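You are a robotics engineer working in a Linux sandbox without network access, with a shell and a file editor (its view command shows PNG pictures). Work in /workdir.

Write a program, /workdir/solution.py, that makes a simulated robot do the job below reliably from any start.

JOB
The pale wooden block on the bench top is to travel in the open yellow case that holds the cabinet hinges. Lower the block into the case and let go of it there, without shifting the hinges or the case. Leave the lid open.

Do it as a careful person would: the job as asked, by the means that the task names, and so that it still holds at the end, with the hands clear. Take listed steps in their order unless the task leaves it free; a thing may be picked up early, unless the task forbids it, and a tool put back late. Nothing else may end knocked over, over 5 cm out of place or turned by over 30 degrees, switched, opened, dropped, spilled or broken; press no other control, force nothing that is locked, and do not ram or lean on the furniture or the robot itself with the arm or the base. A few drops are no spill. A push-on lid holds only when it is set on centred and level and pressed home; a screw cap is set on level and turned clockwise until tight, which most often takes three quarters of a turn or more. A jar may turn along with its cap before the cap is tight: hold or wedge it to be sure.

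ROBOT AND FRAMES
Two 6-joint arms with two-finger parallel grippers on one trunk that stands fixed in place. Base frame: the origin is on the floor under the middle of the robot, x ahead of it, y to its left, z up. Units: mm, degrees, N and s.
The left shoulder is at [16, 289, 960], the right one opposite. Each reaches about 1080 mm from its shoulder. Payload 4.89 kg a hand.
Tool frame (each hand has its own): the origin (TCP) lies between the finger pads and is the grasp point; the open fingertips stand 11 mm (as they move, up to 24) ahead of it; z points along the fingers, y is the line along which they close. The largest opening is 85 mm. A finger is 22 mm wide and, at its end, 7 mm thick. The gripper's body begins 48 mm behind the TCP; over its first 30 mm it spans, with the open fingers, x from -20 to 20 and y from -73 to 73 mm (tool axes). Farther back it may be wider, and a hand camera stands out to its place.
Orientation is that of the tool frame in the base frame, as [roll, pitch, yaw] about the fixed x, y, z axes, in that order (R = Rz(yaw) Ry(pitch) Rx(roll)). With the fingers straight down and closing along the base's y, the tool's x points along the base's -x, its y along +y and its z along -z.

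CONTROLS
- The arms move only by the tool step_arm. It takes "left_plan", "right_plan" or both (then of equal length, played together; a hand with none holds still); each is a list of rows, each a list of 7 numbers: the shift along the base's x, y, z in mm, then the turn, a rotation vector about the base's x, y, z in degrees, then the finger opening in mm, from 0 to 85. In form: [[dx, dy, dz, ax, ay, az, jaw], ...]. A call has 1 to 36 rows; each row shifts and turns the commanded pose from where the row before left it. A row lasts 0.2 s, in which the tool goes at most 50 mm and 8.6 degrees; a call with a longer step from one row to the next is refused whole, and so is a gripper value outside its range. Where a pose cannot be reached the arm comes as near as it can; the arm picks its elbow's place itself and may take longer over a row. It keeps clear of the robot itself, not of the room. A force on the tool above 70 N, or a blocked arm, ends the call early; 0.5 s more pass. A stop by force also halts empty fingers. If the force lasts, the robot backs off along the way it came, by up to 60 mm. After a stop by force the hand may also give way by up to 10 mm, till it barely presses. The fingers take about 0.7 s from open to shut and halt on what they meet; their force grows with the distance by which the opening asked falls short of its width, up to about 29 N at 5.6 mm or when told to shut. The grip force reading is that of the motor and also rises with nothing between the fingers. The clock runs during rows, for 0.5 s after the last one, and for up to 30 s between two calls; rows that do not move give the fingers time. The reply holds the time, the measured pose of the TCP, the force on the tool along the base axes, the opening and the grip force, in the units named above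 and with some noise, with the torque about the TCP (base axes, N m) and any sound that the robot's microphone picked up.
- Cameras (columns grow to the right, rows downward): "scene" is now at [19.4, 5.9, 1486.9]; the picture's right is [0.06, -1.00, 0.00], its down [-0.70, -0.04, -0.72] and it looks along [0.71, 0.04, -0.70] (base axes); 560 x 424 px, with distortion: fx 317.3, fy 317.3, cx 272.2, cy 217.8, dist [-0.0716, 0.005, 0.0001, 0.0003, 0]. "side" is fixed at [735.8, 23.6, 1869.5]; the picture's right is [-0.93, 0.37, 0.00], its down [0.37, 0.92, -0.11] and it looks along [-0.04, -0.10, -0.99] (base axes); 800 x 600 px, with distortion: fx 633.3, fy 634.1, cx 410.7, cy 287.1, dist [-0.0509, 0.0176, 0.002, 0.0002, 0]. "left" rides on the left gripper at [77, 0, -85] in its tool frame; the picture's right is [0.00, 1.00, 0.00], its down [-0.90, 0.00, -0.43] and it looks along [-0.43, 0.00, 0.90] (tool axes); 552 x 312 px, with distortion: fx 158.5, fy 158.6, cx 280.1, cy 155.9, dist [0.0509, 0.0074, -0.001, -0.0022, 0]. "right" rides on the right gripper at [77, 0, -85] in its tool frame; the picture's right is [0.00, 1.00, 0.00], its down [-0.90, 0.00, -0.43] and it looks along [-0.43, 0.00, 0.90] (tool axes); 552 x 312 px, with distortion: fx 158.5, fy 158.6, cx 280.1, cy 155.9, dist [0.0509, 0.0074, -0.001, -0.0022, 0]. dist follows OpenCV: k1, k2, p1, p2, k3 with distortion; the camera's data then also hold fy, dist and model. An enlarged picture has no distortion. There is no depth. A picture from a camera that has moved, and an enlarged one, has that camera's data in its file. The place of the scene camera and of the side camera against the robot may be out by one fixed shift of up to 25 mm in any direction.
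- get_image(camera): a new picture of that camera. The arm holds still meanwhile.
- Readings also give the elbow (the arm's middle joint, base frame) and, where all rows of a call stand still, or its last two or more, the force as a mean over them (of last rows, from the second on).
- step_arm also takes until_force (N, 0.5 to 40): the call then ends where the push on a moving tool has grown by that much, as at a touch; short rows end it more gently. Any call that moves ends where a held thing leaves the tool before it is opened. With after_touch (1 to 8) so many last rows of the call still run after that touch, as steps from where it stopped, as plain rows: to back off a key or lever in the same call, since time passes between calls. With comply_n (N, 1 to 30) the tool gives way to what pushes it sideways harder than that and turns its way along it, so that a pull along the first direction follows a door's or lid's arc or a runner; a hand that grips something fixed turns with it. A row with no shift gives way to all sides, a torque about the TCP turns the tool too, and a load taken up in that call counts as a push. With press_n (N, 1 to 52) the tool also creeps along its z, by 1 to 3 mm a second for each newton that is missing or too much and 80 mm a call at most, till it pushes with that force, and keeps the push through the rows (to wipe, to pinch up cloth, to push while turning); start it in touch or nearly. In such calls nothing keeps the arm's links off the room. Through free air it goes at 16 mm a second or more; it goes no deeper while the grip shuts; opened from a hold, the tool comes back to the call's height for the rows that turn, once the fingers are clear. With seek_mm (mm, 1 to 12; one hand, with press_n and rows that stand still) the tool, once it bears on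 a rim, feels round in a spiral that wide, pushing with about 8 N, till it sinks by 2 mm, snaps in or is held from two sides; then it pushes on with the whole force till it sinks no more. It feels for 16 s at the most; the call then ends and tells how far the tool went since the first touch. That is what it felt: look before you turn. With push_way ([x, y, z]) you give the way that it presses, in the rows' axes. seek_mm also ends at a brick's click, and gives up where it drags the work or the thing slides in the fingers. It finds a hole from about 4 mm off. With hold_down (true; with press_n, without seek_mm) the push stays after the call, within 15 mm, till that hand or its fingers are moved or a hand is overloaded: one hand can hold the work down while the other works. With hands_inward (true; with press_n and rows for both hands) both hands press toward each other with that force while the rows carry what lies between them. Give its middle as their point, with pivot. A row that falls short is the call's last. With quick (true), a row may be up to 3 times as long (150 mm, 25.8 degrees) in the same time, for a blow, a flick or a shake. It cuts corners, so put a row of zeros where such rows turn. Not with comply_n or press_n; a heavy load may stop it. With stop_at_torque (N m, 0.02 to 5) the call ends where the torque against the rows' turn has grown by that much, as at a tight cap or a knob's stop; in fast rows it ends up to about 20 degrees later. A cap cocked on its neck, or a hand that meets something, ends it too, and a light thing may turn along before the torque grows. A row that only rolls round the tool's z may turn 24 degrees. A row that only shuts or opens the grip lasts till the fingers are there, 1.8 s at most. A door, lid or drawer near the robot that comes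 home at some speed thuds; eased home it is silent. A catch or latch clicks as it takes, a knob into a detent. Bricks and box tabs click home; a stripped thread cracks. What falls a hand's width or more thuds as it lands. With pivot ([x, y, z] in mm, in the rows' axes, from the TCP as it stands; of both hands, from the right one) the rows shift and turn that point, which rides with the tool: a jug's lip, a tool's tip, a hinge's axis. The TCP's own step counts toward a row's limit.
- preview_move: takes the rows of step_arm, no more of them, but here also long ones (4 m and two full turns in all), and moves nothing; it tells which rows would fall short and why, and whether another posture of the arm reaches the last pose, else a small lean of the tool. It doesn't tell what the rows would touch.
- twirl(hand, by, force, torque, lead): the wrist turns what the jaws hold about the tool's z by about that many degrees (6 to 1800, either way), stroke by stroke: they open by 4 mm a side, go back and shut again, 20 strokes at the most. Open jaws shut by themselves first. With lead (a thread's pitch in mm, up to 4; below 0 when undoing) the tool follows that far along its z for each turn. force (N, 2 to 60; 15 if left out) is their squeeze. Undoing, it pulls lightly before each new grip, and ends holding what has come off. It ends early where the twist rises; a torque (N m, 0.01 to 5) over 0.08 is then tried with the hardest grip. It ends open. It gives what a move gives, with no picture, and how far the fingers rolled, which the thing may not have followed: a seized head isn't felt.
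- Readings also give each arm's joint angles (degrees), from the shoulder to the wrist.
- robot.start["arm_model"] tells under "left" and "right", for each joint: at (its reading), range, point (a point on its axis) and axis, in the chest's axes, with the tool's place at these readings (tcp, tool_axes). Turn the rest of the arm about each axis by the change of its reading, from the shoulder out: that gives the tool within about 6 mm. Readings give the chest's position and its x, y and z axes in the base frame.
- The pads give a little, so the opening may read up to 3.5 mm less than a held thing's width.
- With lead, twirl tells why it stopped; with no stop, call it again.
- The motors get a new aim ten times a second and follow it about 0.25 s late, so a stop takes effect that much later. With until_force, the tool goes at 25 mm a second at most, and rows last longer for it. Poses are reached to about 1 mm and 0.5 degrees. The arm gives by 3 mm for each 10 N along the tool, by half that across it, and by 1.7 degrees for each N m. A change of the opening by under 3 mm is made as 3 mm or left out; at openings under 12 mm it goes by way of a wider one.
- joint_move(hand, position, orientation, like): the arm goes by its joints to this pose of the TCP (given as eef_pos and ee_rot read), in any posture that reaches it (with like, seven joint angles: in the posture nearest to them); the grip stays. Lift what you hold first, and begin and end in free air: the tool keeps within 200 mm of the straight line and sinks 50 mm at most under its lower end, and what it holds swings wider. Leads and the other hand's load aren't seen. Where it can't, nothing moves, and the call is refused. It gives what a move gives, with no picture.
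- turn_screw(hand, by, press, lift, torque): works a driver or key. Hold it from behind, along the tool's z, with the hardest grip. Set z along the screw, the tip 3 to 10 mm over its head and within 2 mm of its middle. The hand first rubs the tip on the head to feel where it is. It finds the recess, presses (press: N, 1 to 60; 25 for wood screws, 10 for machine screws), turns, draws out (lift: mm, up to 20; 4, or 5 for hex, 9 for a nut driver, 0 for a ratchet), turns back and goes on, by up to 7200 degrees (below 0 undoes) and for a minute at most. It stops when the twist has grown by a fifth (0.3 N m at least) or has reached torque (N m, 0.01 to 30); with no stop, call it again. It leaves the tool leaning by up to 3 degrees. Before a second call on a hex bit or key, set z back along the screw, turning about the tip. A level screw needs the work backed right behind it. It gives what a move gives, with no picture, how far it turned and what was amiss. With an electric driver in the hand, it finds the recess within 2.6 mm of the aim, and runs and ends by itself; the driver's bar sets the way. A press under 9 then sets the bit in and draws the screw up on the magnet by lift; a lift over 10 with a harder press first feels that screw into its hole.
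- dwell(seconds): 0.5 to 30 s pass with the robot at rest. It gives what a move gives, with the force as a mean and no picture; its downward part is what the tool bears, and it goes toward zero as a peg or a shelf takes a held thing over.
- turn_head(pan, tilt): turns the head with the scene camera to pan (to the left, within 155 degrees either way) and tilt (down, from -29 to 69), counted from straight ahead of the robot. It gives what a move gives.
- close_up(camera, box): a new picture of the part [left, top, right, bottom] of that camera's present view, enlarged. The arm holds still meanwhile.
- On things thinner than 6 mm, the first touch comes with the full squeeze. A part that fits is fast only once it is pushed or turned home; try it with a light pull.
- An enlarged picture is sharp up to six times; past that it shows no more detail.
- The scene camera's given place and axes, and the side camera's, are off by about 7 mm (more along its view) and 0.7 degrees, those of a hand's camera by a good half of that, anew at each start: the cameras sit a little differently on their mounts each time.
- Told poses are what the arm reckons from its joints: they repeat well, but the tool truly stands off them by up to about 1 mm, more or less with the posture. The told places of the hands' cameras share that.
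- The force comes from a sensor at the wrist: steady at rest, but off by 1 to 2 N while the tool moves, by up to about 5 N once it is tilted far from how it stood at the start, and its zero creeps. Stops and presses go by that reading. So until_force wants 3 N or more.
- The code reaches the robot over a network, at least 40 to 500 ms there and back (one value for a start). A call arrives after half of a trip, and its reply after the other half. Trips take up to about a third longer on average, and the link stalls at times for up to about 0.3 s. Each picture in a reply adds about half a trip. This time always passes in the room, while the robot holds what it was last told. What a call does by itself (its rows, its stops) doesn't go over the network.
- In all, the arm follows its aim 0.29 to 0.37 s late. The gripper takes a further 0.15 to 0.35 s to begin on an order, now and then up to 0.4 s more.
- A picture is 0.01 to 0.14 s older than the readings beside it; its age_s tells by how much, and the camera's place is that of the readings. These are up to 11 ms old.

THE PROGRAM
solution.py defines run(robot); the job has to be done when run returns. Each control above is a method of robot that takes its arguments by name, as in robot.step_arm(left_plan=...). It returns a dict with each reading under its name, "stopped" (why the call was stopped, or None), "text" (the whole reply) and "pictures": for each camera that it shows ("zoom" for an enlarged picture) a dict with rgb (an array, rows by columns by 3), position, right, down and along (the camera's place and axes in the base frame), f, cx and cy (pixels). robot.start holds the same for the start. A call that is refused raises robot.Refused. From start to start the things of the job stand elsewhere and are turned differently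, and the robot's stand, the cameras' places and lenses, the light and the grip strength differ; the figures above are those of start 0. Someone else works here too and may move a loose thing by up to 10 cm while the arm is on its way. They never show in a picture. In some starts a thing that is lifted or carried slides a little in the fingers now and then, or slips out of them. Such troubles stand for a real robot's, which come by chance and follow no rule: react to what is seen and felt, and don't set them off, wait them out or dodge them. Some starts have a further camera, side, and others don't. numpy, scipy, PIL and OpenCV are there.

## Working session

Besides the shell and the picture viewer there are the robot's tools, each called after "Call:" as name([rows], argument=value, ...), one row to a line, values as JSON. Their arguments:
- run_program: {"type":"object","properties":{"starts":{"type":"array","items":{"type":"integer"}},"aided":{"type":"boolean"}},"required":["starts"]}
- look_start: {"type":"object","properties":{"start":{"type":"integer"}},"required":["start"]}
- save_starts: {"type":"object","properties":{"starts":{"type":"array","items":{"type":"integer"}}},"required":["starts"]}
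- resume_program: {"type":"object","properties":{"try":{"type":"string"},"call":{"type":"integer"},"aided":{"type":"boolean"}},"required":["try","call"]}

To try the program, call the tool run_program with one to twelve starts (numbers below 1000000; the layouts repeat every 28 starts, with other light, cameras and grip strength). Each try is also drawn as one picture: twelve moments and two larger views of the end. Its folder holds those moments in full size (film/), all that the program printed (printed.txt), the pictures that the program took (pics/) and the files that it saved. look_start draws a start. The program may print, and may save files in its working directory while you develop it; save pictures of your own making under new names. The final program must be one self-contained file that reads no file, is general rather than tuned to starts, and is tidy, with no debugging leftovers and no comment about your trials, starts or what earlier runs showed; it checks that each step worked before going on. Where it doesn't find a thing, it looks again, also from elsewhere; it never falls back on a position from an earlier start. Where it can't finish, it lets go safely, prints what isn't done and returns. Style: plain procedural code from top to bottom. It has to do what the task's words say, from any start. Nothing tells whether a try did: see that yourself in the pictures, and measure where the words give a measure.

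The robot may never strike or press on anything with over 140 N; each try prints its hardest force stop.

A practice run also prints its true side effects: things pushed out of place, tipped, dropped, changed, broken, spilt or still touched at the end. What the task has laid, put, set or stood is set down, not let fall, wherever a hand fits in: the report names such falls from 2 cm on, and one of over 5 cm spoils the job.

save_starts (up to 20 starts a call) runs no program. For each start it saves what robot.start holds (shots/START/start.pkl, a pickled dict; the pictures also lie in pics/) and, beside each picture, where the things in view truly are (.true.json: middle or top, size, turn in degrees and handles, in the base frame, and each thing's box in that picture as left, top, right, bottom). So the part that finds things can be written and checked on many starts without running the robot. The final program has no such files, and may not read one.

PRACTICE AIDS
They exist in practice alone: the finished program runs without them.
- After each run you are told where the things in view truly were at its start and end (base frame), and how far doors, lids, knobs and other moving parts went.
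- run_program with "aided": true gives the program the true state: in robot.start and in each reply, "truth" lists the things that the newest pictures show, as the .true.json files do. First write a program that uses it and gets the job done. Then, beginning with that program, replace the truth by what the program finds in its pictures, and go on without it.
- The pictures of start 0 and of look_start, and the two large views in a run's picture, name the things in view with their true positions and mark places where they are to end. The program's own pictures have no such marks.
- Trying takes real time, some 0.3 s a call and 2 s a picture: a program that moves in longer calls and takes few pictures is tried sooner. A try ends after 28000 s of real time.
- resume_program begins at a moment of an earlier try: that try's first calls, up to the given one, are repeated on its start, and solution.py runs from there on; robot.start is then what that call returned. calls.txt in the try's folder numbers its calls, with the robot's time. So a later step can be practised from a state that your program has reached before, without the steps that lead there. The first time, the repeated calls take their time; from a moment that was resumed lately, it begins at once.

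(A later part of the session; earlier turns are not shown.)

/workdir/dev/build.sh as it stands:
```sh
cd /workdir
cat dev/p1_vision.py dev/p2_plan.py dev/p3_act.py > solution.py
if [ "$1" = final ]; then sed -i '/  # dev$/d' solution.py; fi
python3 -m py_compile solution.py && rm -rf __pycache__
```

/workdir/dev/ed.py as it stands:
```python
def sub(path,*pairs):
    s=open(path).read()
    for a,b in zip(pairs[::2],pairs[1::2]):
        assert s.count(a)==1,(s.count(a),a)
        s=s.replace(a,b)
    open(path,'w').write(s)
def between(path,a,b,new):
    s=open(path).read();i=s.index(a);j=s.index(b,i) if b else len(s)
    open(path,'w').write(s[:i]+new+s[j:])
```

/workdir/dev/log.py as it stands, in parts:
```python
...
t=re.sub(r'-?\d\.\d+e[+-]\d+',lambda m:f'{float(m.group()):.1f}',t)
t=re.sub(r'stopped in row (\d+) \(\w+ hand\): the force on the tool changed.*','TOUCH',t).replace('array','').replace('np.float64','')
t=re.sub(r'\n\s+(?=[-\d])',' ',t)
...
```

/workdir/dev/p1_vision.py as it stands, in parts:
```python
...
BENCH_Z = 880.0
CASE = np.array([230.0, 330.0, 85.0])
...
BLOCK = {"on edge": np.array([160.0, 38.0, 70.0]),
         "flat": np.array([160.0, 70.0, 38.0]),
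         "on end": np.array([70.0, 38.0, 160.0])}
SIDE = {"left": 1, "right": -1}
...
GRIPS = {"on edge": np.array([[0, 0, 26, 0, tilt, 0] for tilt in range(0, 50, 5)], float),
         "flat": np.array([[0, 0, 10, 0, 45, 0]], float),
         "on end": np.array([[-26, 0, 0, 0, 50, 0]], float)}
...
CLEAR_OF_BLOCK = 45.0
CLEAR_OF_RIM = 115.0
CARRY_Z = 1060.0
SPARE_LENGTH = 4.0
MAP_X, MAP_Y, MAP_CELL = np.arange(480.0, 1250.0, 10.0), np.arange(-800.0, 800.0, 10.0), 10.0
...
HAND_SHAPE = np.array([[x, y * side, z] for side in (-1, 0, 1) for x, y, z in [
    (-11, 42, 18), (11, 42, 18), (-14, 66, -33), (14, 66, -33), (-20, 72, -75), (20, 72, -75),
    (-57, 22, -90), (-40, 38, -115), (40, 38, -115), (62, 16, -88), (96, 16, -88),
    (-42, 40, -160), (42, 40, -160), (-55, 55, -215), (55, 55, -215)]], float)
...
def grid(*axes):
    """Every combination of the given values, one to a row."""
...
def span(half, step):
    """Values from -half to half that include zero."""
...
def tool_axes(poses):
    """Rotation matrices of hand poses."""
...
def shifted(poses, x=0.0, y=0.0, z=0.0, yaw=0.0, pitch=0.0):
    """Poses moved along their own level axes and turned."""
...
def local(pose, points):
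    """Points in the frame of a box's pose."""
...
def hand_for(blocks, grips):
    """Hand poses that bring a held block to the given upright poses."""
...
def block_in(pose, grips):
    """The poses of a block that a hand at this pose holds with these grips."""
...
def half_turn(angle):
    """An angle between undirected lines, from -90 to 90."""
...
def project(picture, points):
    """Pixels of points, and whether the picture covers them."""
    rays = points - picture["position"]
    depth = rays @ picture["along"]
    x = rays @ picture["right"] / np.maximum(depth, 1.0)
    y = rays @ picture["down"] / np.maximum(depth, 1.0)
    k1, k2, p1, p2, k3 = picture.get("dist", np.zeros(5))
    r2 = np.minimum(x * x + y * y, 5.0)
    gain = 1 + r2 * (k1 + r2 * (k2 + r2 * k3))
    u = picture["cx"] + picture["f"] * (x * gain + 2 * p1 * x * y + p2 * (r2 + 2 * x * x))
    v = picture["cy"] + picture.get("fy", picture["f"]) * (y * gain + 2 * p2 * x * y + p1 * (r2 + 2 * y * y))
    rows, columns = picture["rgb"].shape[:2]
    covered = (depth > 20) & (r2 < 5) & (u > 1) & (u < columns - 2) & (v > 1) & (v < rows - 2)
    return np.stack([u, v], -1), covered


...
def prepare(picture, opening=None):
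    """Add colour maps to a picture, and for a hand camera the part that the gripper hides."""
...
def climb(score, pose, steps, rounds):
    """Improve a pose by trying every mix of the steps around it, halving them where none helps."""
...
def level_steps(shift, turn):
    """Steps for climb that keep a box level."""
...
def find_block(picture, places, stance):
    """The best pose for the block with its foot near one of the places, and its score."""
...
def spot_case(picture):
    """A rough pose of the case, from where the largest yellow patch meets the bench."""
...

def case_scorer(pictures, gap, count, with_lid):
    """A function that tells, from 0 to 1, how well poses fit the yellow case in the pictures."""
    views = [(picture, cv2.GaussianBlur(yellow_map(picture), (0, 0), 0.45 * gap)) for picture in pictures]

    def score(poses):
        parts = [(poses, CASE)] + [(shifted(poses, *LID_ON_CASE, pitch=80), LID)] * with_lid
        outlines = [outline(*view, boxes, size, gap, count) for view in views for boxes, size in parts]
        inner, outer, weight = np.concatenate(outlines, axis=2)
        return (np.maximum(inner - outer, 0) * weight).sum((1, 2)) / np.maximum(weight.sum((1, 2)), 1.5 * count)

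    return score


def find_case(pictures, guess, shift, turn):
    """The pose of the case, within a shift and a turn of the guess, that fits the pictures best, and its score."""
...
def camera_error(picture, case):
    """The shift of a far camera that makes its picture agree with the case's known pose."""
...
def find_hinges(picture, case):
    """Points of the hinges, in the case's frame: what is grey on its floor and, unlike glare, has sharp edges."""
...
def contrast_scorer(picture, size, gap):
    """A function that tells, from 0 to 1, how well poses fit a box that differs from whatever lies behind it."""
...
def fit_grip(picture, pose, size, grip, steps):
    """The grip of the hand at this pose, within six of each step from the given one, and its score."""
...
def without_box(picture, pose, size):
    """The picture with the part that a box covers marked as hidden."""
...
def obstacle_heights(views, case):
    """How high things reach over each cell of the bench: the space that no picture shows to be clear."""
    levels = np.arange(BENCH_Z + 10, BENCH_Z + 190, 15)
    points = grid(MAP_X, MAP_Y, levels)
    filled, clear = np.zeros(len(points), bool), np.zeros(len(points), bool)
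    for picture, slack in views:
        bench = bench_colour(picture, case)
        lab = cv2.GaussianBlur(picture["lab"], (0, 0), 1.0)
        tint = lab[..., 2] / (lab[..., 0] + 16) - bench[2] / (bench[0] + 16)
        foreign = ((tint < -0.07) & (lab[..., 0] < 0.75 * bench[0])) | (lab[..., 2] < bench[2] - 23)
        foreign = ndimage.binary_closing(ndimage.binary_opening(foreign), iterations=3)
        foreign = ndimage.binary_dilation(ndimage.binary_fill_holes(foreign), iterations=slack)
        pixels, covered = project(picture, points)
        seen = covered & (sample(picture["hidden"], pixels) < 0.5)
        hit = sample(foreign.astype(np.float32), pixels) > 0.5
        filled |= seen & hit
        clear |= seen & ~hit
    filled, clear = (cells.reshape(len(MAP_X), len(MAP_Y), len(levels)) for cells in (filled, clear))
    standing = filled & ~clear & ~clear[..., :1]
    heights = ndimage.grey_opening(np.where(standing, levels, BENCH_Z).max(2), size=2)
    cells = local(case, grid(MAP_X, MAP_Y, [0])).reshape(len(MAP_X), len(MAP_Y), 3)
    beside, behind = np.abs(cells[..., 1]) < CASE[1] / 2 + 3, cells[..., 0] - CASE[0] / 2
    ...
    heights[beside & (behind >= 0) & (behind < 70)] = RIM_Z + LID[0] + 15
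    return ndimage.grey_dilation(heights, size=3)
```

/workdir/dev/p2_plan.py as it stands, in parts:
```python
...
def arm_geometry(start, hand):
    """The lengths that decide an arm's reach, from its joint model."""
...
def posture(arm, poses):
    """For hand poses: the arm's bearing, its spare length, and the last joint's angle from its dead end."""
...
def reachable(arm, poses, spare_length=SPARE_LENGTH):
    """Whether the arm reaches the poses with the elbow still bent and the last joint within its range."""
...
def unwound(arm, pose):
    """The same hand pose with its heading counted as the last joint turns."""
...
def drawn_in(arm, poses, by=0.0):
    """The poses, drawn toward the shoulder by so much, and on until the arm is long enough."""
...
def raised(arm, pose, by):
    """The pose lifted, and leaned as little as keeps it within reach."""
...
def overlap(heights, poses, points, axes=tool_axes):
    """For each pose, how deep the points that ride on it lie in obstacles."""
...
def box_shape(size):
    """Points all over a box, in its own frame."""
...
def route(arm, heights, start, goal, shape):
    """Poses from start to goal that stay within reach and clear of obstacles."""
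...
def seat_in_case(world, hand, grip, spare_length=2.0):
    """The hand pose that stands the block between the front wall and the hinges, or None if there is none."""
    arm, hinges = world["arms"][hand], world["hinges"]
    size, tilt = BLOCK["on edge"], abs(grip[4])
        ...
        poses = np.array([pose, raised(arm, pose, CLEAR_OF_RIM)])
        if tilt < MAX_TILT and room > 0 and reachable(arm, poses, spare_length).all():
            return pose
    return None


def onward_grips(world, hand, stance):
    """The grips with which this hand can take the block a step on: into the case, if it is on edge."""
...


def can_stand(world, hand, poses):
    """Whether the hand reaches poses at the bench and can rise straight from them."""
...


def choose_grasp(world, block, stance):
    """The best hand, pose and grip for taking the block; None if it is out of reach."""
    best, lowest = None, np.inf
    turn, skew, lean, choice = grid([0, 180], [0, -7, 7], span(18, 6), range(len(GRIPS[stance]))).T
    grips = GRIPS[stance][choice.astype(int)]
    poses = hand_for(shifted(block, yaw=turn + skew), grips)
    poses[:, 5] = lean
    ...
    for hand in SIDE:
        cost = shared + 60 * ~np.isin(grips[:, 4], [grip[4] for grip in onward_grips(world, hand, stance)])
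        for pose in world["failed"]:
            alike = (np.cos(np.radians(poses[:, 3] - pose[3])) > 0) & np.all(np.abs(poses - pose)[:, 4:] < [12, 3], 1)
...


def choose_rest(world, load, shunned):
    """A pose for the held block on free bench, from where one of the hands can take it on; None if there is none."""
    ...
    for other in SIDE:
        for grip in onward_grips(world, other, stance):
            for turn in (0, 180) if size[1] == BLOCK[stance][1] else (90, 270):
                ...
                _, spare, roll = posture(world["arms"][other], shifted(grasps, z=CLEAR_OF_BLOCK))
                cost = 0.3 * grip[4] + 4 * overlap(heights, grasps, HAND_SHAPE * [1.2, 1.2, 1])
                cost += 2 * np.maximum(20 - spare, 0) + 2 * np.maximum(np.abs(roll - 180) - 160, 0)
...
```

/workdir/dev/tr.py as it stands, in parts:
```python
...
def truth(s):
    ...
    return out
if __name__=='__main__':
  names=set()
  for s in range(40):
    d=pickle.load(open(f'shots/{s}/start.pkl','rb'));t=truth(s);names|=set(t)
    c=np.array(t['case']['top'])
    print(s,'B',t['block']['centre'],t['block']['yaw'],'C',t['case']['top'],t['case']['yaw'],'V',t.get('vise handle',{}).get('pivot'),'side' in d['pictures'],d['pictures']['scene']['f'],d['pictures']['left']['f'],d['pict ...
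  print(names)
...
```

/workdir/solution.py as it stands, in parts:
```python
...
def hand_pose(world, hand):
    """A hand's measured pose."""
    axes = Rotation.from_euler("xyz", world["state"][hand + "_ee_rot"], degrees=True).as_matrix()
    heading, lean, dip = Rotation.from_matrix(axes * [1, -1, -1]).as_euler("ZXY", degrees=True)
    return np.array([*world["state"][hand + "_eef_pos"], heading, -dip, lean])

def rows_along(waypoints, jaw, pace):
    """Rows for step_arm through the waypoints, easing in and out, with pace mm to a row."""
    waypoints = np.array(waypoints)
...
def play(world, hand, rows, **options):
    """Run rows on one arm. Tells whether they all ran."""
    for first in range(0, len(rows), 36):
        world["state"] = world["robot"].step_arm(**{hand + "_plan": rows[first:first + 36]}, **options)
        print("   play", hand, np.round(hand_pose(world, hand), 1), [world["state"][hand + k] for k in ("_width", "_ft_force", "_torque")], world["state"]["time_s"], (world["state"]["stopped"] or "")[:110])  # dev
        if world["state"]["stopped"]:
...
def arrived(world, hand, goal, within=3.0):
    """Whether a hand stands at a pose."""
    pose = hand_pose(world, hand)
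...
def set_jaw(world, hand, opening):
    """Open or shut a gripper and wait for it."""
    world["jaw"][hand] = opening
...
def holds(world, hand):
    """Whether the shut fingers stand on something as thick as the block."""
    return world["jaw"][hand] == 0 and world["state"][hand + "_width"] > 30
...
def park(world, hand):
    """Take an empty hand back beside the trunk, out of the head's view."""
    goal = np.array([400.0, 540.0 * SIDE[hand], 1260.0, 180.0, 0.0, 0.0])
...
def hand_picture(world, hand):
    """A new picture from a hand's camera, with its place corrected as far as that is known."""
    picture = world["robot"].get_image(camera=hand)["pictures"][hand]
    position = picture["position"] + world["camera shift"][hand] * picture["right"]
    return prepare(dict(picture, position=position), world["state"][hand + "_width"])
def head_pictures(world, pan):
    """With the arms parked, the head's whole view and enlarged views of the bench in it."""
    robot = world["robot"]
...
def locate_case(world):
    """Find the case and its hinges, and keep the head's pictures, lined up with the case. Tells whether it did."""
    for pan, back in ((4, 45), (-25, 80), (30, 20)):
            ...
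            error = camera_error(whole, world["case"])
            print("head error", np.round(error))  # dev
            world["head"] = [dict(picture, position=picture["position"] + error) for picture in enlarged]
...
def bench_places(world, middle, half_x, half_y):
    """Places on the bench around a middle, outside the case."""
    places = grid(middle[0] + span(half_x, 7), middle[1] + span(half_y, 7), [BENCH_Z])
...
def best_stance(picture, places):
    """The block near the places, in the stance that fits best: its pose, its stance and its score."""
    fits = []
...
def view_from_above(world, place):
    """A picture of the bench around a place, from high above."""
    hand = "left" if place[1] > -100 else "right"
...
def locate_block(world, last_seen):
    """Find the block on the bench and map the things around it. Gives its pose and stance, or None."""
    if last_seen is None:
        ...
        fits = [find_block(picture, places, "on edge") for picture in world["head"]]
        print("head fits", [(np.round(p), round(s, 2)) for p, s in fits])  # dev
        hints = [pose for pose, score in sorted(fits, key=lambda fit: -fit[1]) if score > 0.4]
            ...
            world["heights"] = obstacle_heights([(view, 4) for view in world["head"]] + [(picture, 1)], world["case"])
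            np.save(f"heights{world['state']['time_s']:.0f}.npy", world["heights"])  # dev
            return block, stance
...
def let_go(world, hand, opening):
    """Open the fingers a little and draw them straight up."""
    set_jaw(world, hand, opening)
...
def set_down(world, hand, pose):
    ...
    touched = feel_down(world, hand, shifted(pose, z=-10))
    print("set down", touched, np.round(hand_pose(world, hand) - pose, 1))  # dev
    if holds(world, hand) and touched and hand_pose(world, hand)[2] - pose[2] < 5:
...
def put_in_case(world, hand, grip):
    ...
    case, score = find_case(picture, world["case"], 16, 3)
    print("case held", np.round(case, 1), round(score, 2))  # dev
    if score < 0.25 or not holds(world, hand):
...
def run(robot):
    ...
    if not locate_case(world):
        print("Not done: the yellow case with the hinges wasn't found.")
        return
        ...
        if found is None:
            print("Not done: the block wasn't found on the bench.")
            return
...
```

View /workdir/dev/a.png

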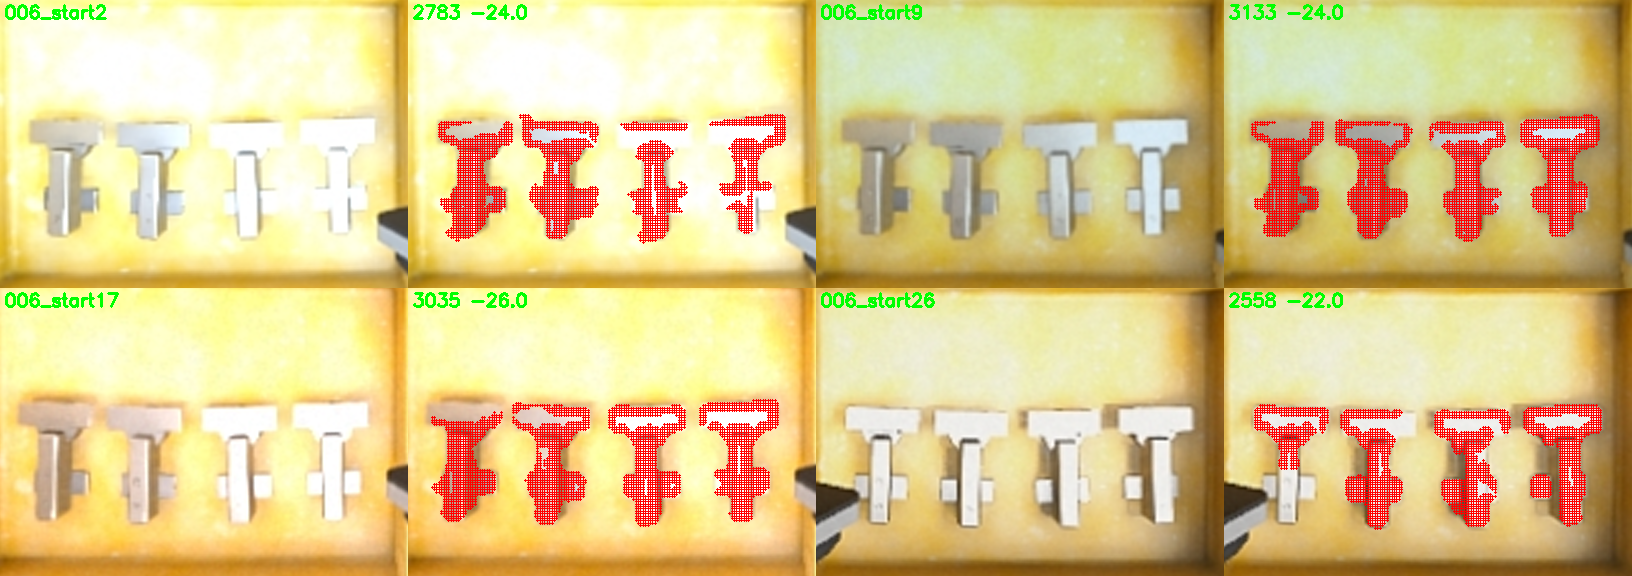

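```bash
cd /workdir; python3 - <<'EOF'
import sys;sys.path[:0]=['dev']
from ed import *
sub('dev/p1_vision.py','''    return ndimage.grey_dilation(heights, size=3)
''','''    heights = ndimage.grey_dilation(heights, size=3)
    heights[0] = BENCH_Z
    return heights
''')
sub('dev/p2_plan.py','"""The hand pose that stands the block between the front wall and the hinges, or None if there is none."""','"""The block\'s place between the front wall and the hinges for this hand and grip, or None if there is none."""',
'''spare_length).all():
            return pose''','''spare_length).all():
            return block''',
'''        for pose in world["failed"]:''','''        now = hand_pose(world, hand)
        cost += 0.02 * np.linalg.norm(poses[:, :3] - now[:3], axis=1) - 4 * np.cos(np.radians(poses[:, 3] - now[3]))
        for pose in world["failed"]:''')
EOF
cat > dev/p3_act.py <<'EOF'
def note(*values):  # dev
    text = [np.array2string(np.round(v, 1), suppress_small=True, max_line_width=999) if isinstance(v, np.ndarray) else f"{v:.2f}" if isinstance(v, float) else str(v) for v in values]  # dev
    open("log.txt", "a").write(" ".join(" ".join(text).split()) + "\n")  # dev
# ---------------------------------------------------------------- moving

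def hand_pose(world, hand):
    """A hand's measured pose."""
    axes = Rotation.from_euler("xyz", world["state"][hand + "_ee_rot"], degrees=True).as_matrix()
    heading, lean, dip = Rotation.from_matrix(axes * [1, -1, -1]).as_euler("ZXY", degrees=True)
    return np.array([*world["state"][hand + "_eef_pos"], heading, -dip, lean])


def rows_along(waypoints, jaw, pace):
    """Rows for step_arm through the waypoints, easing in and out, with pace mm to a row."""
    legs = np.diff(waypoints, axis=0)
    effort = np.maximum(np.linalg.norm(legs[:, :3], axis=1) / pace, np.abs(legs[:, 3:]).sum(1) / 7.5) + 1e-6
    shares = np.ones(int(effort.sum()) + 2)
    shares[[0, -1]] = 0.5
    marks = np.r_[0, np.cumsum(shares)] * effort.sum() / shares.sum()
    poses = np.stack([np.interp(marks, np.r_[0, np.cumsum(effort)], column) for column in waypoints.T], 1)
    axes = tool_axes(poses)
    turns = Rotation.from_matrix(axes[1:] @ axes[:-1].transpose(0, 2, 1)).as_rotvec(degrees=True)
    return np.c_[np.diff(poses[:, :3], axis=0), turns, np.full(len(turns), jaw)].tolist()


def play(world, hand, rows, **options):
    """Run rows on one arm. Tells whether they all ran."""
    robot = world["robot"]
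    for first in range(0, len(rows), 36):
        try:
            reply = world["state"] = robot.step_arm(**{hand + "_plan": rows[first:first + 36]}, **options)
        except robot.Refused:
            note("REFUSED", __import__("sys").exc_info()[1])  # dev
            return False
        note("  play", hand[0], hand_pose(world, hand), *[np.array(reply[hand + k]) for k in ("_width", "_ft_force")], reply["time_s"], ("STOP " + reply["stopped"][:110]) if reply["stopped"] else "", "SHORT" * ("out of reach" in reply["text"]), *[line for line in reply["text"].split("\n") if "sound" in line or "heard" in line or "microphone" in line])  # dev
        if reply["stopped"] or "out of reach" in reply["text"]:
            return False
    return True


def arrived(world, hand, goal, within=3.0):
    """Whether a hand stands at a pose."""
    pose = hand_pose(world, hand)
    turn = Rotation.from_matrix(tool_axes(pose) @ tool_axes(goal).T).magnitude()
    return np.linalg.norm(pose[:3] - goal[:3]) < within and np.degrees(turn) < 2.5


def move(world, hand, *goals, pace=30.0, **options):
    """Move a hand straight from pose to pose. Tells whether it went all the way."""
    waypoints = np.array([unwound(world["arms"][hand], pose) for pose in (hand_pose(world, hand), *goals)])
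    return play(world, hand, rows_along(waypoints, world["jaw"][hand], pace), **options)


def travel(world, hand, goal, load=None):
    """Move a hand, and its load if it has one, round the obstacles to a pose or as near as it reaches. Tells whether it did."""
    arm, shape, pace = world["arms"][hand], HAND_SHAPE, 45.0
    if load:
        shape, pace = np.r_[shape, (box_shape(load["size"]) - load["grip"][:3]) @ tool_axes(load["grip"])], 30.0
    poses = route(arm, world["heights"], hand_pose(world, hand), goal, shape)
    if not play(world, hand, rows_along(poses, world["jaw"][hand], pace)):
        return False
    return arrived(world, hand, poses[-1]) or (move(world, hand, poses[-1]) and arrived(world, hand, poses[-1], 6.0))


def feel_down(world, hand, goal, beyond=0.0):
    """Go slowly down to a pose and so far beyond it, until a touch. Tells whether it touched.

    A stop above the pose counts as a touch only if it comes again.
    """
    for _ in range(4):
        before = hand_pose(world, hand)
        if move(world, hand, goal, shifted(goal, z=-beyond), pace=10.0, until_force=4.0):
            return False
        height = hand_pose(world, hand)[2]
        if before[2] - height < 2.5 or height - goal[2] < 4 or (world["jaw"][hand] == 0 and not holds(world, hand)):
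            break
    return True


def set_jaw(world, hand, opening):
    """Open or shut a gripper and wait for it."""
    world["jaw"][hand] = opening
    play(world, hand, [[0, 0, 0, 0, 0, 0, opening]] * 2)


def holds(world, hand):
    """Whether the shut fingers stand on something as thick as the block."""
    return world["jaw"][hand] == 0 and world["state"][hand + "_width"] > 30


def rise(world, hand, by):
    """Lift a hand straight up, as far as it reaches."""
    arm, pose = world["arms"][hand], hand_pose(world, hand)
    heights = [z for z in np.linspace(by, 0, 12) if reachable(arm, raised(arm, pose, z), 1.0)]
    top = raised(arm, pose, max(heights, default=0.0))
    return move(world, hand, top, drawn_in(arm, shifted(top, z=pose[2] + by - top[2])), pace=15.0)


def park(world, hand):
    """Take an empty hand back beside the trunk, out of the head's view."""
    goal = np.array([400.0, 540.0 * SIDE[hand], 1260.0, 180.0, 0.0, 0.0])
    return arrived(world, hand, goal, 10.0) or travel(world, hand, goal) or travel(world, hand, goal)


def reach_out(world, hand, goal, opening):
    """Park the other hand and bring this one, empty, to a pose. Tells whether it got there."""
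    park(world, "right" if hand == "left" else "left")
    world["jaw"][hand] = opening
    return travel(world, hand, goal)


# ---------------------------------------------------------------- looking

def hand_picture(world, hand):
    """A new picture from a hand's camera, with its place corrected as far as that is known."""
    picture = world["robot"].get_image(camera=hand)["pictures"][hand]
    position = picture["position"] + tool_axes(hand_pose(world, hand)) @ world["camera shift"][hand]
    return prepare(dict(picture, position=position), world["state"][hand + "_width"])


def head_pictures(world, pan):
    """With the arms parked, the head's whole view and enlarged views of the bench in it."""
    robot = world["robot"]
    for hand in SIDE:
        park(world, hand)
    world["state"] = robot.turn_head(pan=pan, tilt=36)
    whole = prepare(robot.get_image(camera="scene")["pictures"]["scene"])
    rows, columns = whole["rgb"].shape[:2]
    enlarged = []
    for side in (270, -230):
        corners = project(whole, grid([620, 1120], [side - 300, side + 300], [BENCH_Z, BENCH_Z + 160]))[0]
        low = np.clip(corners.min(0), 0, [columns - 120, rows - 90])
        high = np.clip(corners.max(0), low + [120, 90], [columns, rows])
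        reply = robot.close_up(camera="scene", box=[int(value) for value in (*low, *high)])
        enlarged.append(prepare(reply["pictures"]["zoom"]))
    return whole, enlarged


def view_case(world, case, back):
    """A picture into the case from so far before its middle, by the hand that gets there best."""
    views = []
    for hand, side in SIDE.items():
        wanted = shifted(case, -back, 140 * side, 1110 - case[2], yaw=-90 * side, pitch=30)
        pose = drawn_in(world["arms"][hand], wanted)
        views.append((np.linalg.norm(pose - wanted) + 40 * (hand == "right"), hand, pose))
    _, hand, pose = min(views, key=lambda view: view[0])
    reach_out(world, hand, pose, 85.0)
    return hand_picture(world, hand)


def locate_case(world):
    """Find the case and its hinges, and keep the head's pictures, lined up with the case. Tells whether it did."""
    for pan, back in ((4, 45), (-25, 80), (30, 20)):
        whole, enlarged = head_pictures(world, pan)
        guess = spot_case(whole)
        if guess is None:
            continue
        guess[:2] -= camera_error(whole, guess)[:2]
        world["heights"] = obstacle_heights([], guess)
        picture = view_case(world, guess, back)
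        case, score = find_case([picture], guess, 104, 30)
        hinges = find_hinges(picture, case)
        note("case", guess[:2], case, score, "hinges", len(hinges), np.sort(hinges[:, 0])[15:16])  # dev
        if score > 0.25 and len(hinges):
            error = camera_error(whole, case)
            note("head error", error)  # dev
            head = [dict(view, position=view["position"] + error) for view in enlarged]
            world.update(case=case, hinges=hinges, head=head, views=[], heights=obstacle_heights([], case))
            return True
    return False


def map_bench(world, picture, block, size):
    """Refine the map of obstacles with a hand's picture of the block and what stands around it."""
    if not world["views"]:
        world["views"] = [(without_box(view, block, size), 4) for view in world["head"]]
    world["views"].append((without_box(picture, block, size), 1))
    world["heights"] = obstacle_heights(world["views"], world["case"])
    np.save(f"heights{world['state']['time_s']:.0f}.npy", world["heights"].astype(np.int16))  # dev


def bench_places(world, middle, half_x, half_y):
    """Places on the bench around a middle, outside the case."""
    places = grid(middle[0] + span(half_x, 7), middle[1] + span(half_y, 7), [BENCH_Z])
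    inside = local(world["case"], places)
    return places[(np.abs(inside[:, 1]) > CASE[1] / 2 + 15) | (inside[:, 0] < -CASE[0] / 2 - 15)]


def best_stance(picture, places):
    """The block near the places, in the stance that fits best: its pose, its stance and its score."""
    fits = []
    for stance in BLOCK:
        pose, score = find_block(picture, places, stance)
        note("  stance", stance, pose, score)  # dev
        fits.append((pose, stance, score))
    return max(fits, key=lambda fit: fit[2] + 0.03 * (fit[1] == "on edge"))


def view_from_above(world, place):
    """A picture of the bench around a place, from high above."""
    hand = "left" if place[1] > -100 else "right"
    pose = drawn_in(world["arms"][hand], [place[0] + 20, place[1], 1190, 180, 0, 0])
    pose[4] = -np.degrees(np.arctan2(place[0] + 20 - pose[0], 450))
    reach_out(world, hand, pose, 85.0)
    return hand_picture(world, hand)


def locate_block(world, last_seen):
    """Find the block on the bench and map the things around it. Gives its pose and stance, or None."""
    if last_seen is None:
        places = bench_places(world, [870, 0], 260, 640)
        fits = [find_block(picture, places, "on edge") for picture in world["head"]]
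        note("head fits", *[value for fit in fits for value in fit])  # dev
        hints = [pose for pose, score in sorted(fits, key=lambda fit: -fit[1]) if score > 0.4]
    else:
        hints = [last_seen]
    for hint in hints + list(grid([740, 960], [300, -50, -450])):
        picture = view_from_above(world, hint)
        block, stance, score = best_stance(picture, bench_places(world, hint, 150, 220))
        note("above", hint[:2], block, stance, score)  # dev
        if score > 0.55:
            map_bench(world, picture, block, BLOCK[stance])
            return block, stance
    return None


def look_at_grip(world, load):
    """Look how the block sits in the fingers now, and keep that grip. Gives the picture, with the block left out."""
    picture, pose = hand_picture(world, load["hand"]), hand_pose(world, load["hand"])
    grip, score = fit_grip(picture, pose, load["size"], load["grip"], np.diag([4.0, 0, 3, 0, 4, 0])[[0, 2, 4]])
    before = contrast_scorer(picture, load["size"], 1.8)(block_in(pose, load["grip"][None]))[0]
    note("grip", grip[[0, 2, 4]], score, "was", load["grip"][[0, 2, 4]], float(before))  # dev
    if score > max(0.35, before + 0.03):
        load["grip"] = grip
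    return without_box(picture, block_in(pose, load["grip"]), load["size"])


def stands_in_case(world, hand, seat):
    """Whether the hand's camera shows the block on edge where it was let go."""
    picture = hand_picture(world, hand)
    seen, score = climb(contrast_scorer(picture, BLOCK["on edge"], 1.8), seat, level_steps(2, 1), 3)
    note("check", local(world["case"], seen), seen[3] - seat[3], local(seat, seen), score)  # dev
    return score > 0.35 and abs(local(seat, seen)[1]) < 8


# ---------------------------------------------------------------- the job

def hover_over(world, block, stance):
    """Bring a hand over the block and look until both agree. Gives the block, the hand, its pose and grip, or None."""
    size = BLOCK[stance]
    grasp = choose_grasp(world, block, stance)
    for _ in range(4):
        if grasp is None:
            break
        hand, pose, _ = grasp
        note("grasp", hand, pose, overlap(world["heights"], pose, HAND_SHAPE))  # dev
        if not reach_out(world, hand, shifted(pose, z=110), min(size[1] + 32, 85.0)):
            world["failed"].append(pose)
            break
        picture = hand_picture(world, hand)
        seen, score = find_block(picture, bench_places(world, block, 112, 112), stance)
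        note("hover", seen, score)  # dev
        if score < 0.5:
            break
        steady = np.linalg.norm(seen[:2] - block[:2]) < 18 and abs(half_turn(seen[3] - block[3])) < 6
        block = seen
        map_bench(world, picture, block, size)
        grasp = choose_grasp(world, block, stance)
        if steady and grasp and grasp[0] == hand and np.cos(np.radians(grasp[1][3] - pose[3])) > 0.9:
            note("final grasp", hand, grasp[1], overlap(world["heights"], grasp[1], HAND_SHAPE))  # dev
            return block, *grasp
    return None


def straddle(world, hand, pose, block, stance):
    """Lower the open fingers to either side of the block. Tells whether they got there."""
    if not travel(world, hand, shifted(pose, z=90)) or feel_down(world, hand, shifted(pose, z=CLEAR_OF_BLOCK)):
        world["failed"].append(pose)
        return False
    seen, score = find_block(hand_picture(world, hand), bench_places(world, block, 14, 14), stance)
    across = local(block, seen)[1]
    note("low", local(block, seen), half_turn(seen[3] - block[3]), score)  # dev
    if score < 0.4 or abs(across) > 7 or abs(half_turn(seen[3] - block[3])) > 7:
        return False
    pose = pose + shifted(block, y=across) - block
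    if feel_down(world, hand, pose) or not arrived(world, hand, pose, 5.0):
        world["failed"].append(pose)
        return False
    return True


def let_go(world, hand, clearance):
    """Open the fingers a little and draw them straight up."""
    opening = min(world["state"][hand + "_width"] + 8, 85.0)
    set_jaw(world, hand, opening)
    if world["state"][hand + "_width"] < opening - 2:
        set_jaw(world, hand, opening)
    rise(world, hand, clearance)


def pick(world, block, stance):
    """Take the block and lift it. Gives the load, or None.

    The block in the shut fingers, still on the bench, also shows how far the camera is off.
    """
    found = hover_over(world, block, stance)
    if found is None:
        return None
    block, hand, pose, grip = found
    size = BLOCK[stance]
    if not straddle(world, hand, pose, block, stance):
        rise(world, hand, CLEAR_OF_RIM)
        return None
    set_jaw(world, hand, 0.0)
    if abs(world["state"][hand + "_width"] - size[1]) > 6:
        world["failed"].append(pose)
        let_go(world, hand, CLEAR_OF_RIM)
        return None
    picture, pose = hand_picture(world, hand), hand_pose(world, hand)
    seen, score = fit_grip(picture, pose, size, grip, np.diag([3.0, 2, 2, 0, 0, 0])[:3])
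    note("closed", (seen - grip)[:3], score)  # dev
    if score > 0.35:
        world["camera shift"][hand] += ((seen - grip)[:3] * [0, 1, 1]) @ tool_axes(grip)
        grip = np.r_[seen[0], grip[1:]]
    if stance != "on edge":
        size, grip = size[::-1], np.array([grip[2], 0, -grip[0], 0, grip[4] - 90, 0])
    rise(world, hand, CLEAR_OF_BLOCK)
    return {"hand": hand, "size": size, "grip": grip, "from": pose}


def set_down(world, load, place, clearance):
    """From so far above a place, lower the block until it stands there, and let go. Tells whether it did."""
    hand, size = load["hand"], load["size"]
    for _ in range(3):
        goal = hand_for(place, load["grip"])
        if not move(world, hand, raised(world["arms"][hand], goal, clearance), pace=15.0) or not holds(world, hand):
            return False
        touched = feel_down(world, hand, goal, 20.0)
        if not holds(world, hand):
            return False
        look_at_grip(world, load)
        block = block_in(hand_pose(world, hand), load["grip"])
        pitch = np.radians(block[4] - place[4])
        gap = block[2] - place[2] - size[0] / 2 * abs(np.sin(pitch))
        note("set down", touched, hand_pose(world, hand)[2] - goal[2], "gap", gap, "pitch", block[4])  # dev
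        if touched and gap < 6 and abs(pitch) < np.radians(5):
            let_go(world, hand, CLEAR_OF_RIM)
            return True
        rise(world, hand, goal[2] + clearance - hand_pose(world, hand)[2])
    return False


def put_in_case(world, load):
    """Bring the block over a side wall and stand it in the case. Gives its place there, or None."""
    hand, arm = load["hand"], world["arms"][load["hand"]]
    seat = seat_in_case(world, hand, load["grip"])
    if seat is None or not holds(world, hand):
        return None
    side = np.sign(local(world["case"], hand_pose(world, hand))[1])
    beside = shifted(seat, x=-215 * side * SIDE[hand], z=CLEAR_OF_RIM + 10)
    if not travel(world, hand, hand_for(beside, load["grip"]), load):
        return None
    pictures = []
    for shift, turn in ((112, 15), (16, 3)):
        if pictures and not move(world, hand, raised(arm, hand_for(seat, load["grip"]), CLEAR_OF_RIM)):
            return None
        pictures.append(look_at_grip(world, load))
        case, score = find_case(pictures, world["case"], shift, turn)
        note("case held", (case - world["case"])[[0, 1, 3]], score)  # dev
        if score < 0.25 or not holds(world, hand):
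            return None
        world["case"] = case
        seat = seat_in_case(world, hand, load["grip"])
        if seat is None:
            return None
    note("seat", seat, local(world["case"], seat))  # dev
    return seat if set_down(world, load, seat, CLEAR_OF_RIM) else None


def put_on_bench(world, load):
    """Stand the block on the bench for a new grip; failing that, put it back where it was taken."""
    hand, shunned = load["hand"], []
    while holds(world, hand) and len(shunned) < 3:
        rest = choose_rest(world, load, shunned)
        note("rest", rest)  # dev
        if rest is None:
            break
        if travel(world, hand, hand_for(shifted(rest, z=CLEAR_OF_BLOCK), load["grip"]), load):
            look_at_grip(world, load)
            set_down(world, load, rest, CLEAR_OF_BLOCK)
        shunned.append(rest)
    if holds(world, hand):
        travel(world, hand, shifted(load["from"], z=CLEAR_OF_BLOCK), load)
        pose = hand_pose(world, hand)
        feel_down(world, hand, shifted(pose, z=load["from"][2] - pose[2]), 20.0)
        let_go(world, hand, CLEAR_OF_RIM)


def stow_block(world):
    """Do the job. Gives what stood in the way, or None if it is done."""
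    if not locate_case(world):
        return "the yellow case with the hinges wasn't found"
    last_seen = None
    for _ in range(ATTEMPTS):
        found = locate_block(world, last_seen)
        if found is None:
            return "the block wasn't found"
        last_seen, stance = found
        load = pick(world, last_seen, stance)
        if load is None:
            continue
        seat = put_in_case(world, load) if load["size"][2] == BLOCK["on edge"][2] else None
        if seat is not None and stands_in_case(world, load["hand"], seat):
            return None
        put_on_bench(world, load)
        last_seen = hand_pose(world, load["hand"])
    return f"the block isn't in the case after {ATTEMPTS} attempts"


def run(robot):
    world = {"robot": robot, "state": robot.start, "arms": {hand: arm_geometry(robot.start, hand) for hand in SIDE},
             "jaw": {hand: 85.0 for hand in SIDE}, "camera shift": {hand: np.zeros(3) for hand in SIDE},
             "heights": np.full((len(MAP_X), len(MAP_Y)), BENCH_Z), "failed": []}
    trouble = stow_block(world)
    for hand in SIDE:
        park(world, hand)
    print(f"Not done: {trouble}." if trouble else "Done: the block stands in the case, beside the hinges.")
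EOF
sed -i 's/^SPARE_LENGTH = 4.0/SPARE_LENGTH = 4.0\nATTEMPTS = 10/' dev/p1_vision.py
sh dev/build.sh
cat > dev/t3.py <<'EOF'
import sys,time,pickle;sys.path[:0]=['dev','.']
from solution import *
from tr import truth
np.set_printoptions(suppress=True)
def true_heights(t,case):
    h=obstacle_heights([],case);X,Y=np.meshgrid(MAP_X,MAP_Y,indexing='ij')
    g=np.full(h.shape,BENCH_Z);sx,sy=case[0]+138,case[1]+400
    g[np.hypot(X-sx,Y-sy)<60]=905;g[(abs(X-sx)<55)&(abs(Y-sy)<42)]=1048
    if 'vise handle' in t:
        vx,vy=t['vise handle']['pivot'][:2];g[(X>vx-190)&(X<vx+110)&(abs(Y-vy)<75)]=945;g[(X>vx-70)&(X<vx+110)&(abs(Y-vy)<70)]=1000
    return np.maximum(h,ndimage.grey_dilation(g,size=3))
def make(s):
    d=pickle.load(open(f'shots/{s}/start.pkl','rb'));t=truth(s)
    w={'state':d,'arms':{h:arm_geometry(d,h) for h in SIDE},'case':np.r_[t['case']['top'][:2],922.5,0,0,0],'hinges':grid([-22],span(150,2),[0]),'failed':[]}
    w['heights']=true_heights(t,w['case']);return w,t
if __name__=='__main__':
  for s in range(28):
    w,t=make(s)
    b=np.r_[t['block']['centre'],t['block']['yaw'],0,0];t0=time.time()
    h,q,grip=choose_grasp(w,b,'on edge');seat=seat_in_case(w,h,grip)
    o=''
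    if seat is None:
        r=choose_rest(w,{'hand':h,'grip':grip,'size':BLOCK['on edge']},[]);g=choose_grasp(w,r,"on edge");o=f'rest {r.round()} -> {g[0]} {g[1].round()} {seat_in_case(w,g[0],g[2])}'
    print(s,h,(q-b)[3:].round(),overlap(w['heights'],q,HAND_SHAPE).round(),None if seat is None else ((seat-w['case'])[:2].round(),raised(w['arms'][h],hand_for(seat,grip),CLEAR_OF_RIM)[5]),o,f'{time.time()-t0:.1f}')
EOF
python3 dev/t3.py | sed 's/array//;s/np.float64//'
```

```text
0 right [ 0. 15.  0.] 0.0 (([-58., -30.]), (0.0))  0.0
1 left [180.  15.   0.] 0.0 (([-58.,  30.]), (6.0))  0.0
2 left [180.  15.   0.] 0.0 (([-58.,  30.]), (12.0))  0.0
3 left [180.  30.   0.] 0.0 (([-50.,  30.]), (12.0))  0.0
4 left [180.  15.   0.] 0.0 (([-58.,  30.]), (0.0))  0.0
5 left [180.  15.   0.] 0.0 None rest [880. 150. 915.   0.   0.   0.] -> right [880. 150. 941.   0.  35.   0.] [ 910. -140.  920.   90.    0.    0.] 0.3
6 left [-7. 20.  0.] 0.0 (([-56.,  30.]), (8.0))  0.0
7 left [180.  40.   0.] 5.0 (([-50.,  30.]), (12.0))  0.0
8 left [ 0. 15.  0.] 0.0 (([-58.,  30.]), (6.0))  0.0
9 left [ 0. 15.  0.] 0.0 (([-58.,  30.]), (0.0))  0.0
10 left [ 0. 15.  0.] 0.0 (([-58.,  30.]), (8.0))  0.0
11 left [180.  15.   0.] 0.0 (([-58.,  30.]), (10.0))  0.0
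12 left [ 0. 15.  0.] 0.0 (([-58.,  30.]), (12.0))  0.0
13 left [180.  15.   0.] 0.0 (([-58.,  45.]), (12.0))  0.0
14 left [ 0. 15.  0.] 0.0 (([-58.,  30.]), (0.0))  0.0
15 left [180.  15.   0.] 0.0 (([-58.,  45.]), (12.0))  0.0
16 left [ 0. 25.  0.] 0.0 (([-52.,  45.]), (12.0))  0.0
17 left [ 0. 30.  0.] 0.0 (([-50.,  30.]), (12.0))  0.0
18 left [180.  15.   0.] 0.0 (([-58.,  30.]), (10.0))  0.0
19 left [180.  15.   0.] 0.0 (([-58.,  30.]), (12.0))  0.0
20 left [ 0. 15.  0.] 0.0 (([-58.,  30.]), (0.0))  0.0
21 left [180.  15.   0.] 0.0 (([-58.,  30.]), (8.0))  0.0
22 left [180.  25.   0.] 0.0 (([-52.,  45.]), (10.0))  0.0
23 left [ 0. 25.  6.] 0.0 (([-52.,  30.]), (2.0))  0.0
24 left [ 0. 15.  0.] 0.0 (([-58.,  30.]), (0.0))  0.0
25 left [ 0. 30.  0.] 0.0 (([-50.,  30.]), (10.0))  0.0
26 left [ 7. 35.  0.] 0.0 None rest [880. 101. 915.   0.   0.   0.] -> right [880. 101. 941.   0.  30.   0.] [ 909.5 -229.   920.    90.     0.     0. ] 0.2
27 left [ 7. 40.  0.] 0.0 (([-50.,  30.]), (4.0))  0.0
```

```bash
cd /workdir; python3 - <<'EOF'
import sys;sys.path[:0]=['dev']
from ed import *
between('dev/p2_plan.py','def onward_grips','def can_stand','''def seating_costs(world, hand, stance):
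    """For each grip of a stance, how hard it is for this hand to go on to the case with it."""
    arm, costs = world["arms"][hand], np.zeros(len(GRIPS[stance]))
    for index, grip in enumerate(GRIPS[stance] if stance == "on edge" else []):
        seat = seat_in_case(world, hand, grip, 10.0)
        if seat is None:
            costs[index] = 80
        else:
            costs[index] = np.clip(-0.3 * posture(arm, shifted(hand_for(seat, grip), z=CLEAR_OF_RIM + 20))[1], 0, 30)
    return costs


''')
sub('dev/p2_plan.py','''    grips = GRIPS[stance][choice.astype(int)]
''','''    choice = choice.astype(int)
    grips = GRIPS[stance][choice]
''','''shared + 60 * ~np.isin(grips[:, 4], [grip[4] for grip in onward_grips(world, hand, stance)])''','''shared + seating_costs(world, hand, stance)[choice]''',
'''        for grip in onward_grips(world, other, stance):''','''        for grip, seating in zip(GRIPS[stance], seating_costs(world, other, stance)):''',
'''cost = 0.3 * grip[4] + 4''','''cost = 2 * seating + 0.3 * grip[4] + 4''')
EOF
sh dev/build.sh; python3 dev/t3.py | sed 's/array//;s/np.float64//'
cat > dev/log.py <<'EOF'
import sys,glob
for r in sys.argv[2:]:
  for d in sorted(glob.glob(f'/workdir/runs/{r}')):
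    L=open(d+'/log.txt').read().split('\n');print('==',d.split('/')[-1])
    if sys.argv[1]=='q': L=[l for l in L if not l.startswith(('play','stance')) or 'STOP' in l or 'SHORT' in l or 'sound' in l]
    elif sys.argv[1]!='a': a,b=map(int,sys.argv[1].split(':'));L=L[a:b]
    import re
    print('\n'.join(re.sub(r'STOP stopped in row (\d+) \(\w+ hand\): the force on the tool changed.*','TOUCH',l)[:200] for l in L))
EOF
```

```text
0 right [ 0. 15.  0.] 0.0 (([-58., -30.]), (0.0))  0.0
1 right [180.  15.   0.] 0.0 (([-58., -30.]), (0.0))  0.0
2 left [180.  30.   0.] 0.0 (([-50.,  30.]), (0.0))  0.0
3 left [180.  40.   0.] 0.0 (([-50.,  30.]), (8.0))  0.0
4 left [180.  15.   0.] 0.0 (([-58.,  30.]), (0.0))  0.0
5 left [180.  15.   0.] 0.0 None rest [880. 150. 915.   0.   0.   0.] -> right [880. 150. 941.   0.  35.   0.] [ 910. -140.  920.   90.    0.    0.] 0.4
6 left [187.  35.   0.] 0.0 (([-50.,  30.]), (0.0))  0.0
7 left [180.  40.   0.] 5.0 (([-50.,  30.]), (12.0))  0.0
8 left [ 0. 25.  0.] 0.0 (([-52.,  30.]), (2.0))  0.0
9 left [ 0. 15.  0.] 0.0 (([-58.,  30.]), (0.0))  0.0
10 left [ 0. 25.  0.] 0.0 (([-52.,  30.]), (2.0))  0.0
11 left [180.  30.   0.] 0.0 (([-50.,  30.]), (2.0))  0.0
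12 left [ 0. 15.  0.] 0.0 (([-58.,  30.]), (12.0))  0.0
13 right [ 0. 15.  0.] 0.0 (([-58., -30.]), (0.0))  0.0
14 left [ 0. 15.  0.] 0.0 (([-58.,  30.]), (0.0))  0.0
15 right [180.  15.   0.] 0.0 (([-58., -30.]), (0.0))  0.0
16 left [ 0. 40.  0.] 0.0 (([-50.,  30.]), (4.0))  0.0
17 left [ 0. 40.  0.] 0.0 (([-50.,  30.]), (8.0))  0.0
18 left [180.  30.   0.] 0.0 (([-50.,  30.]), (2.0))  0.0
19 left [180.  30.   0.] 0.0 (([-50.,  30.]), (2.0))  0.0
20 left [ 0. 15.  0.] 0.0 (([-58.,  30.]), (0.0))  0.0
21 left [180.  30.   0.] 0.0 (([-50.,  30.]), (2.0))  0.0
22 right [ 0. 35.  0.] 0.0 (([-50., -30.]), (0.0))  0.0
23 left [ 0. 25.  6.] 0.0 (([-52.,  30.]), (2.0))  0.0
24 left [ 0. 15.  0.] 0.0 (([-58.,  30.]), (0.0))  0.0
25 left [180.  40.   0.] 0.0 (([-50.,  30.]), (6.0))  0.0
26 left [ 7. 35.  0.] 0.0 None rest [880. 101. 915.   0.   0.   0.] -> right [880. 101. 941.   0.  30.   0.] [ 909.5 -229.   920.    90.     0.     0. ] 0.3
27 left [ 7. 40.  0.] 0.0 (([-50.,  30.]), (4.0))  0.0
```

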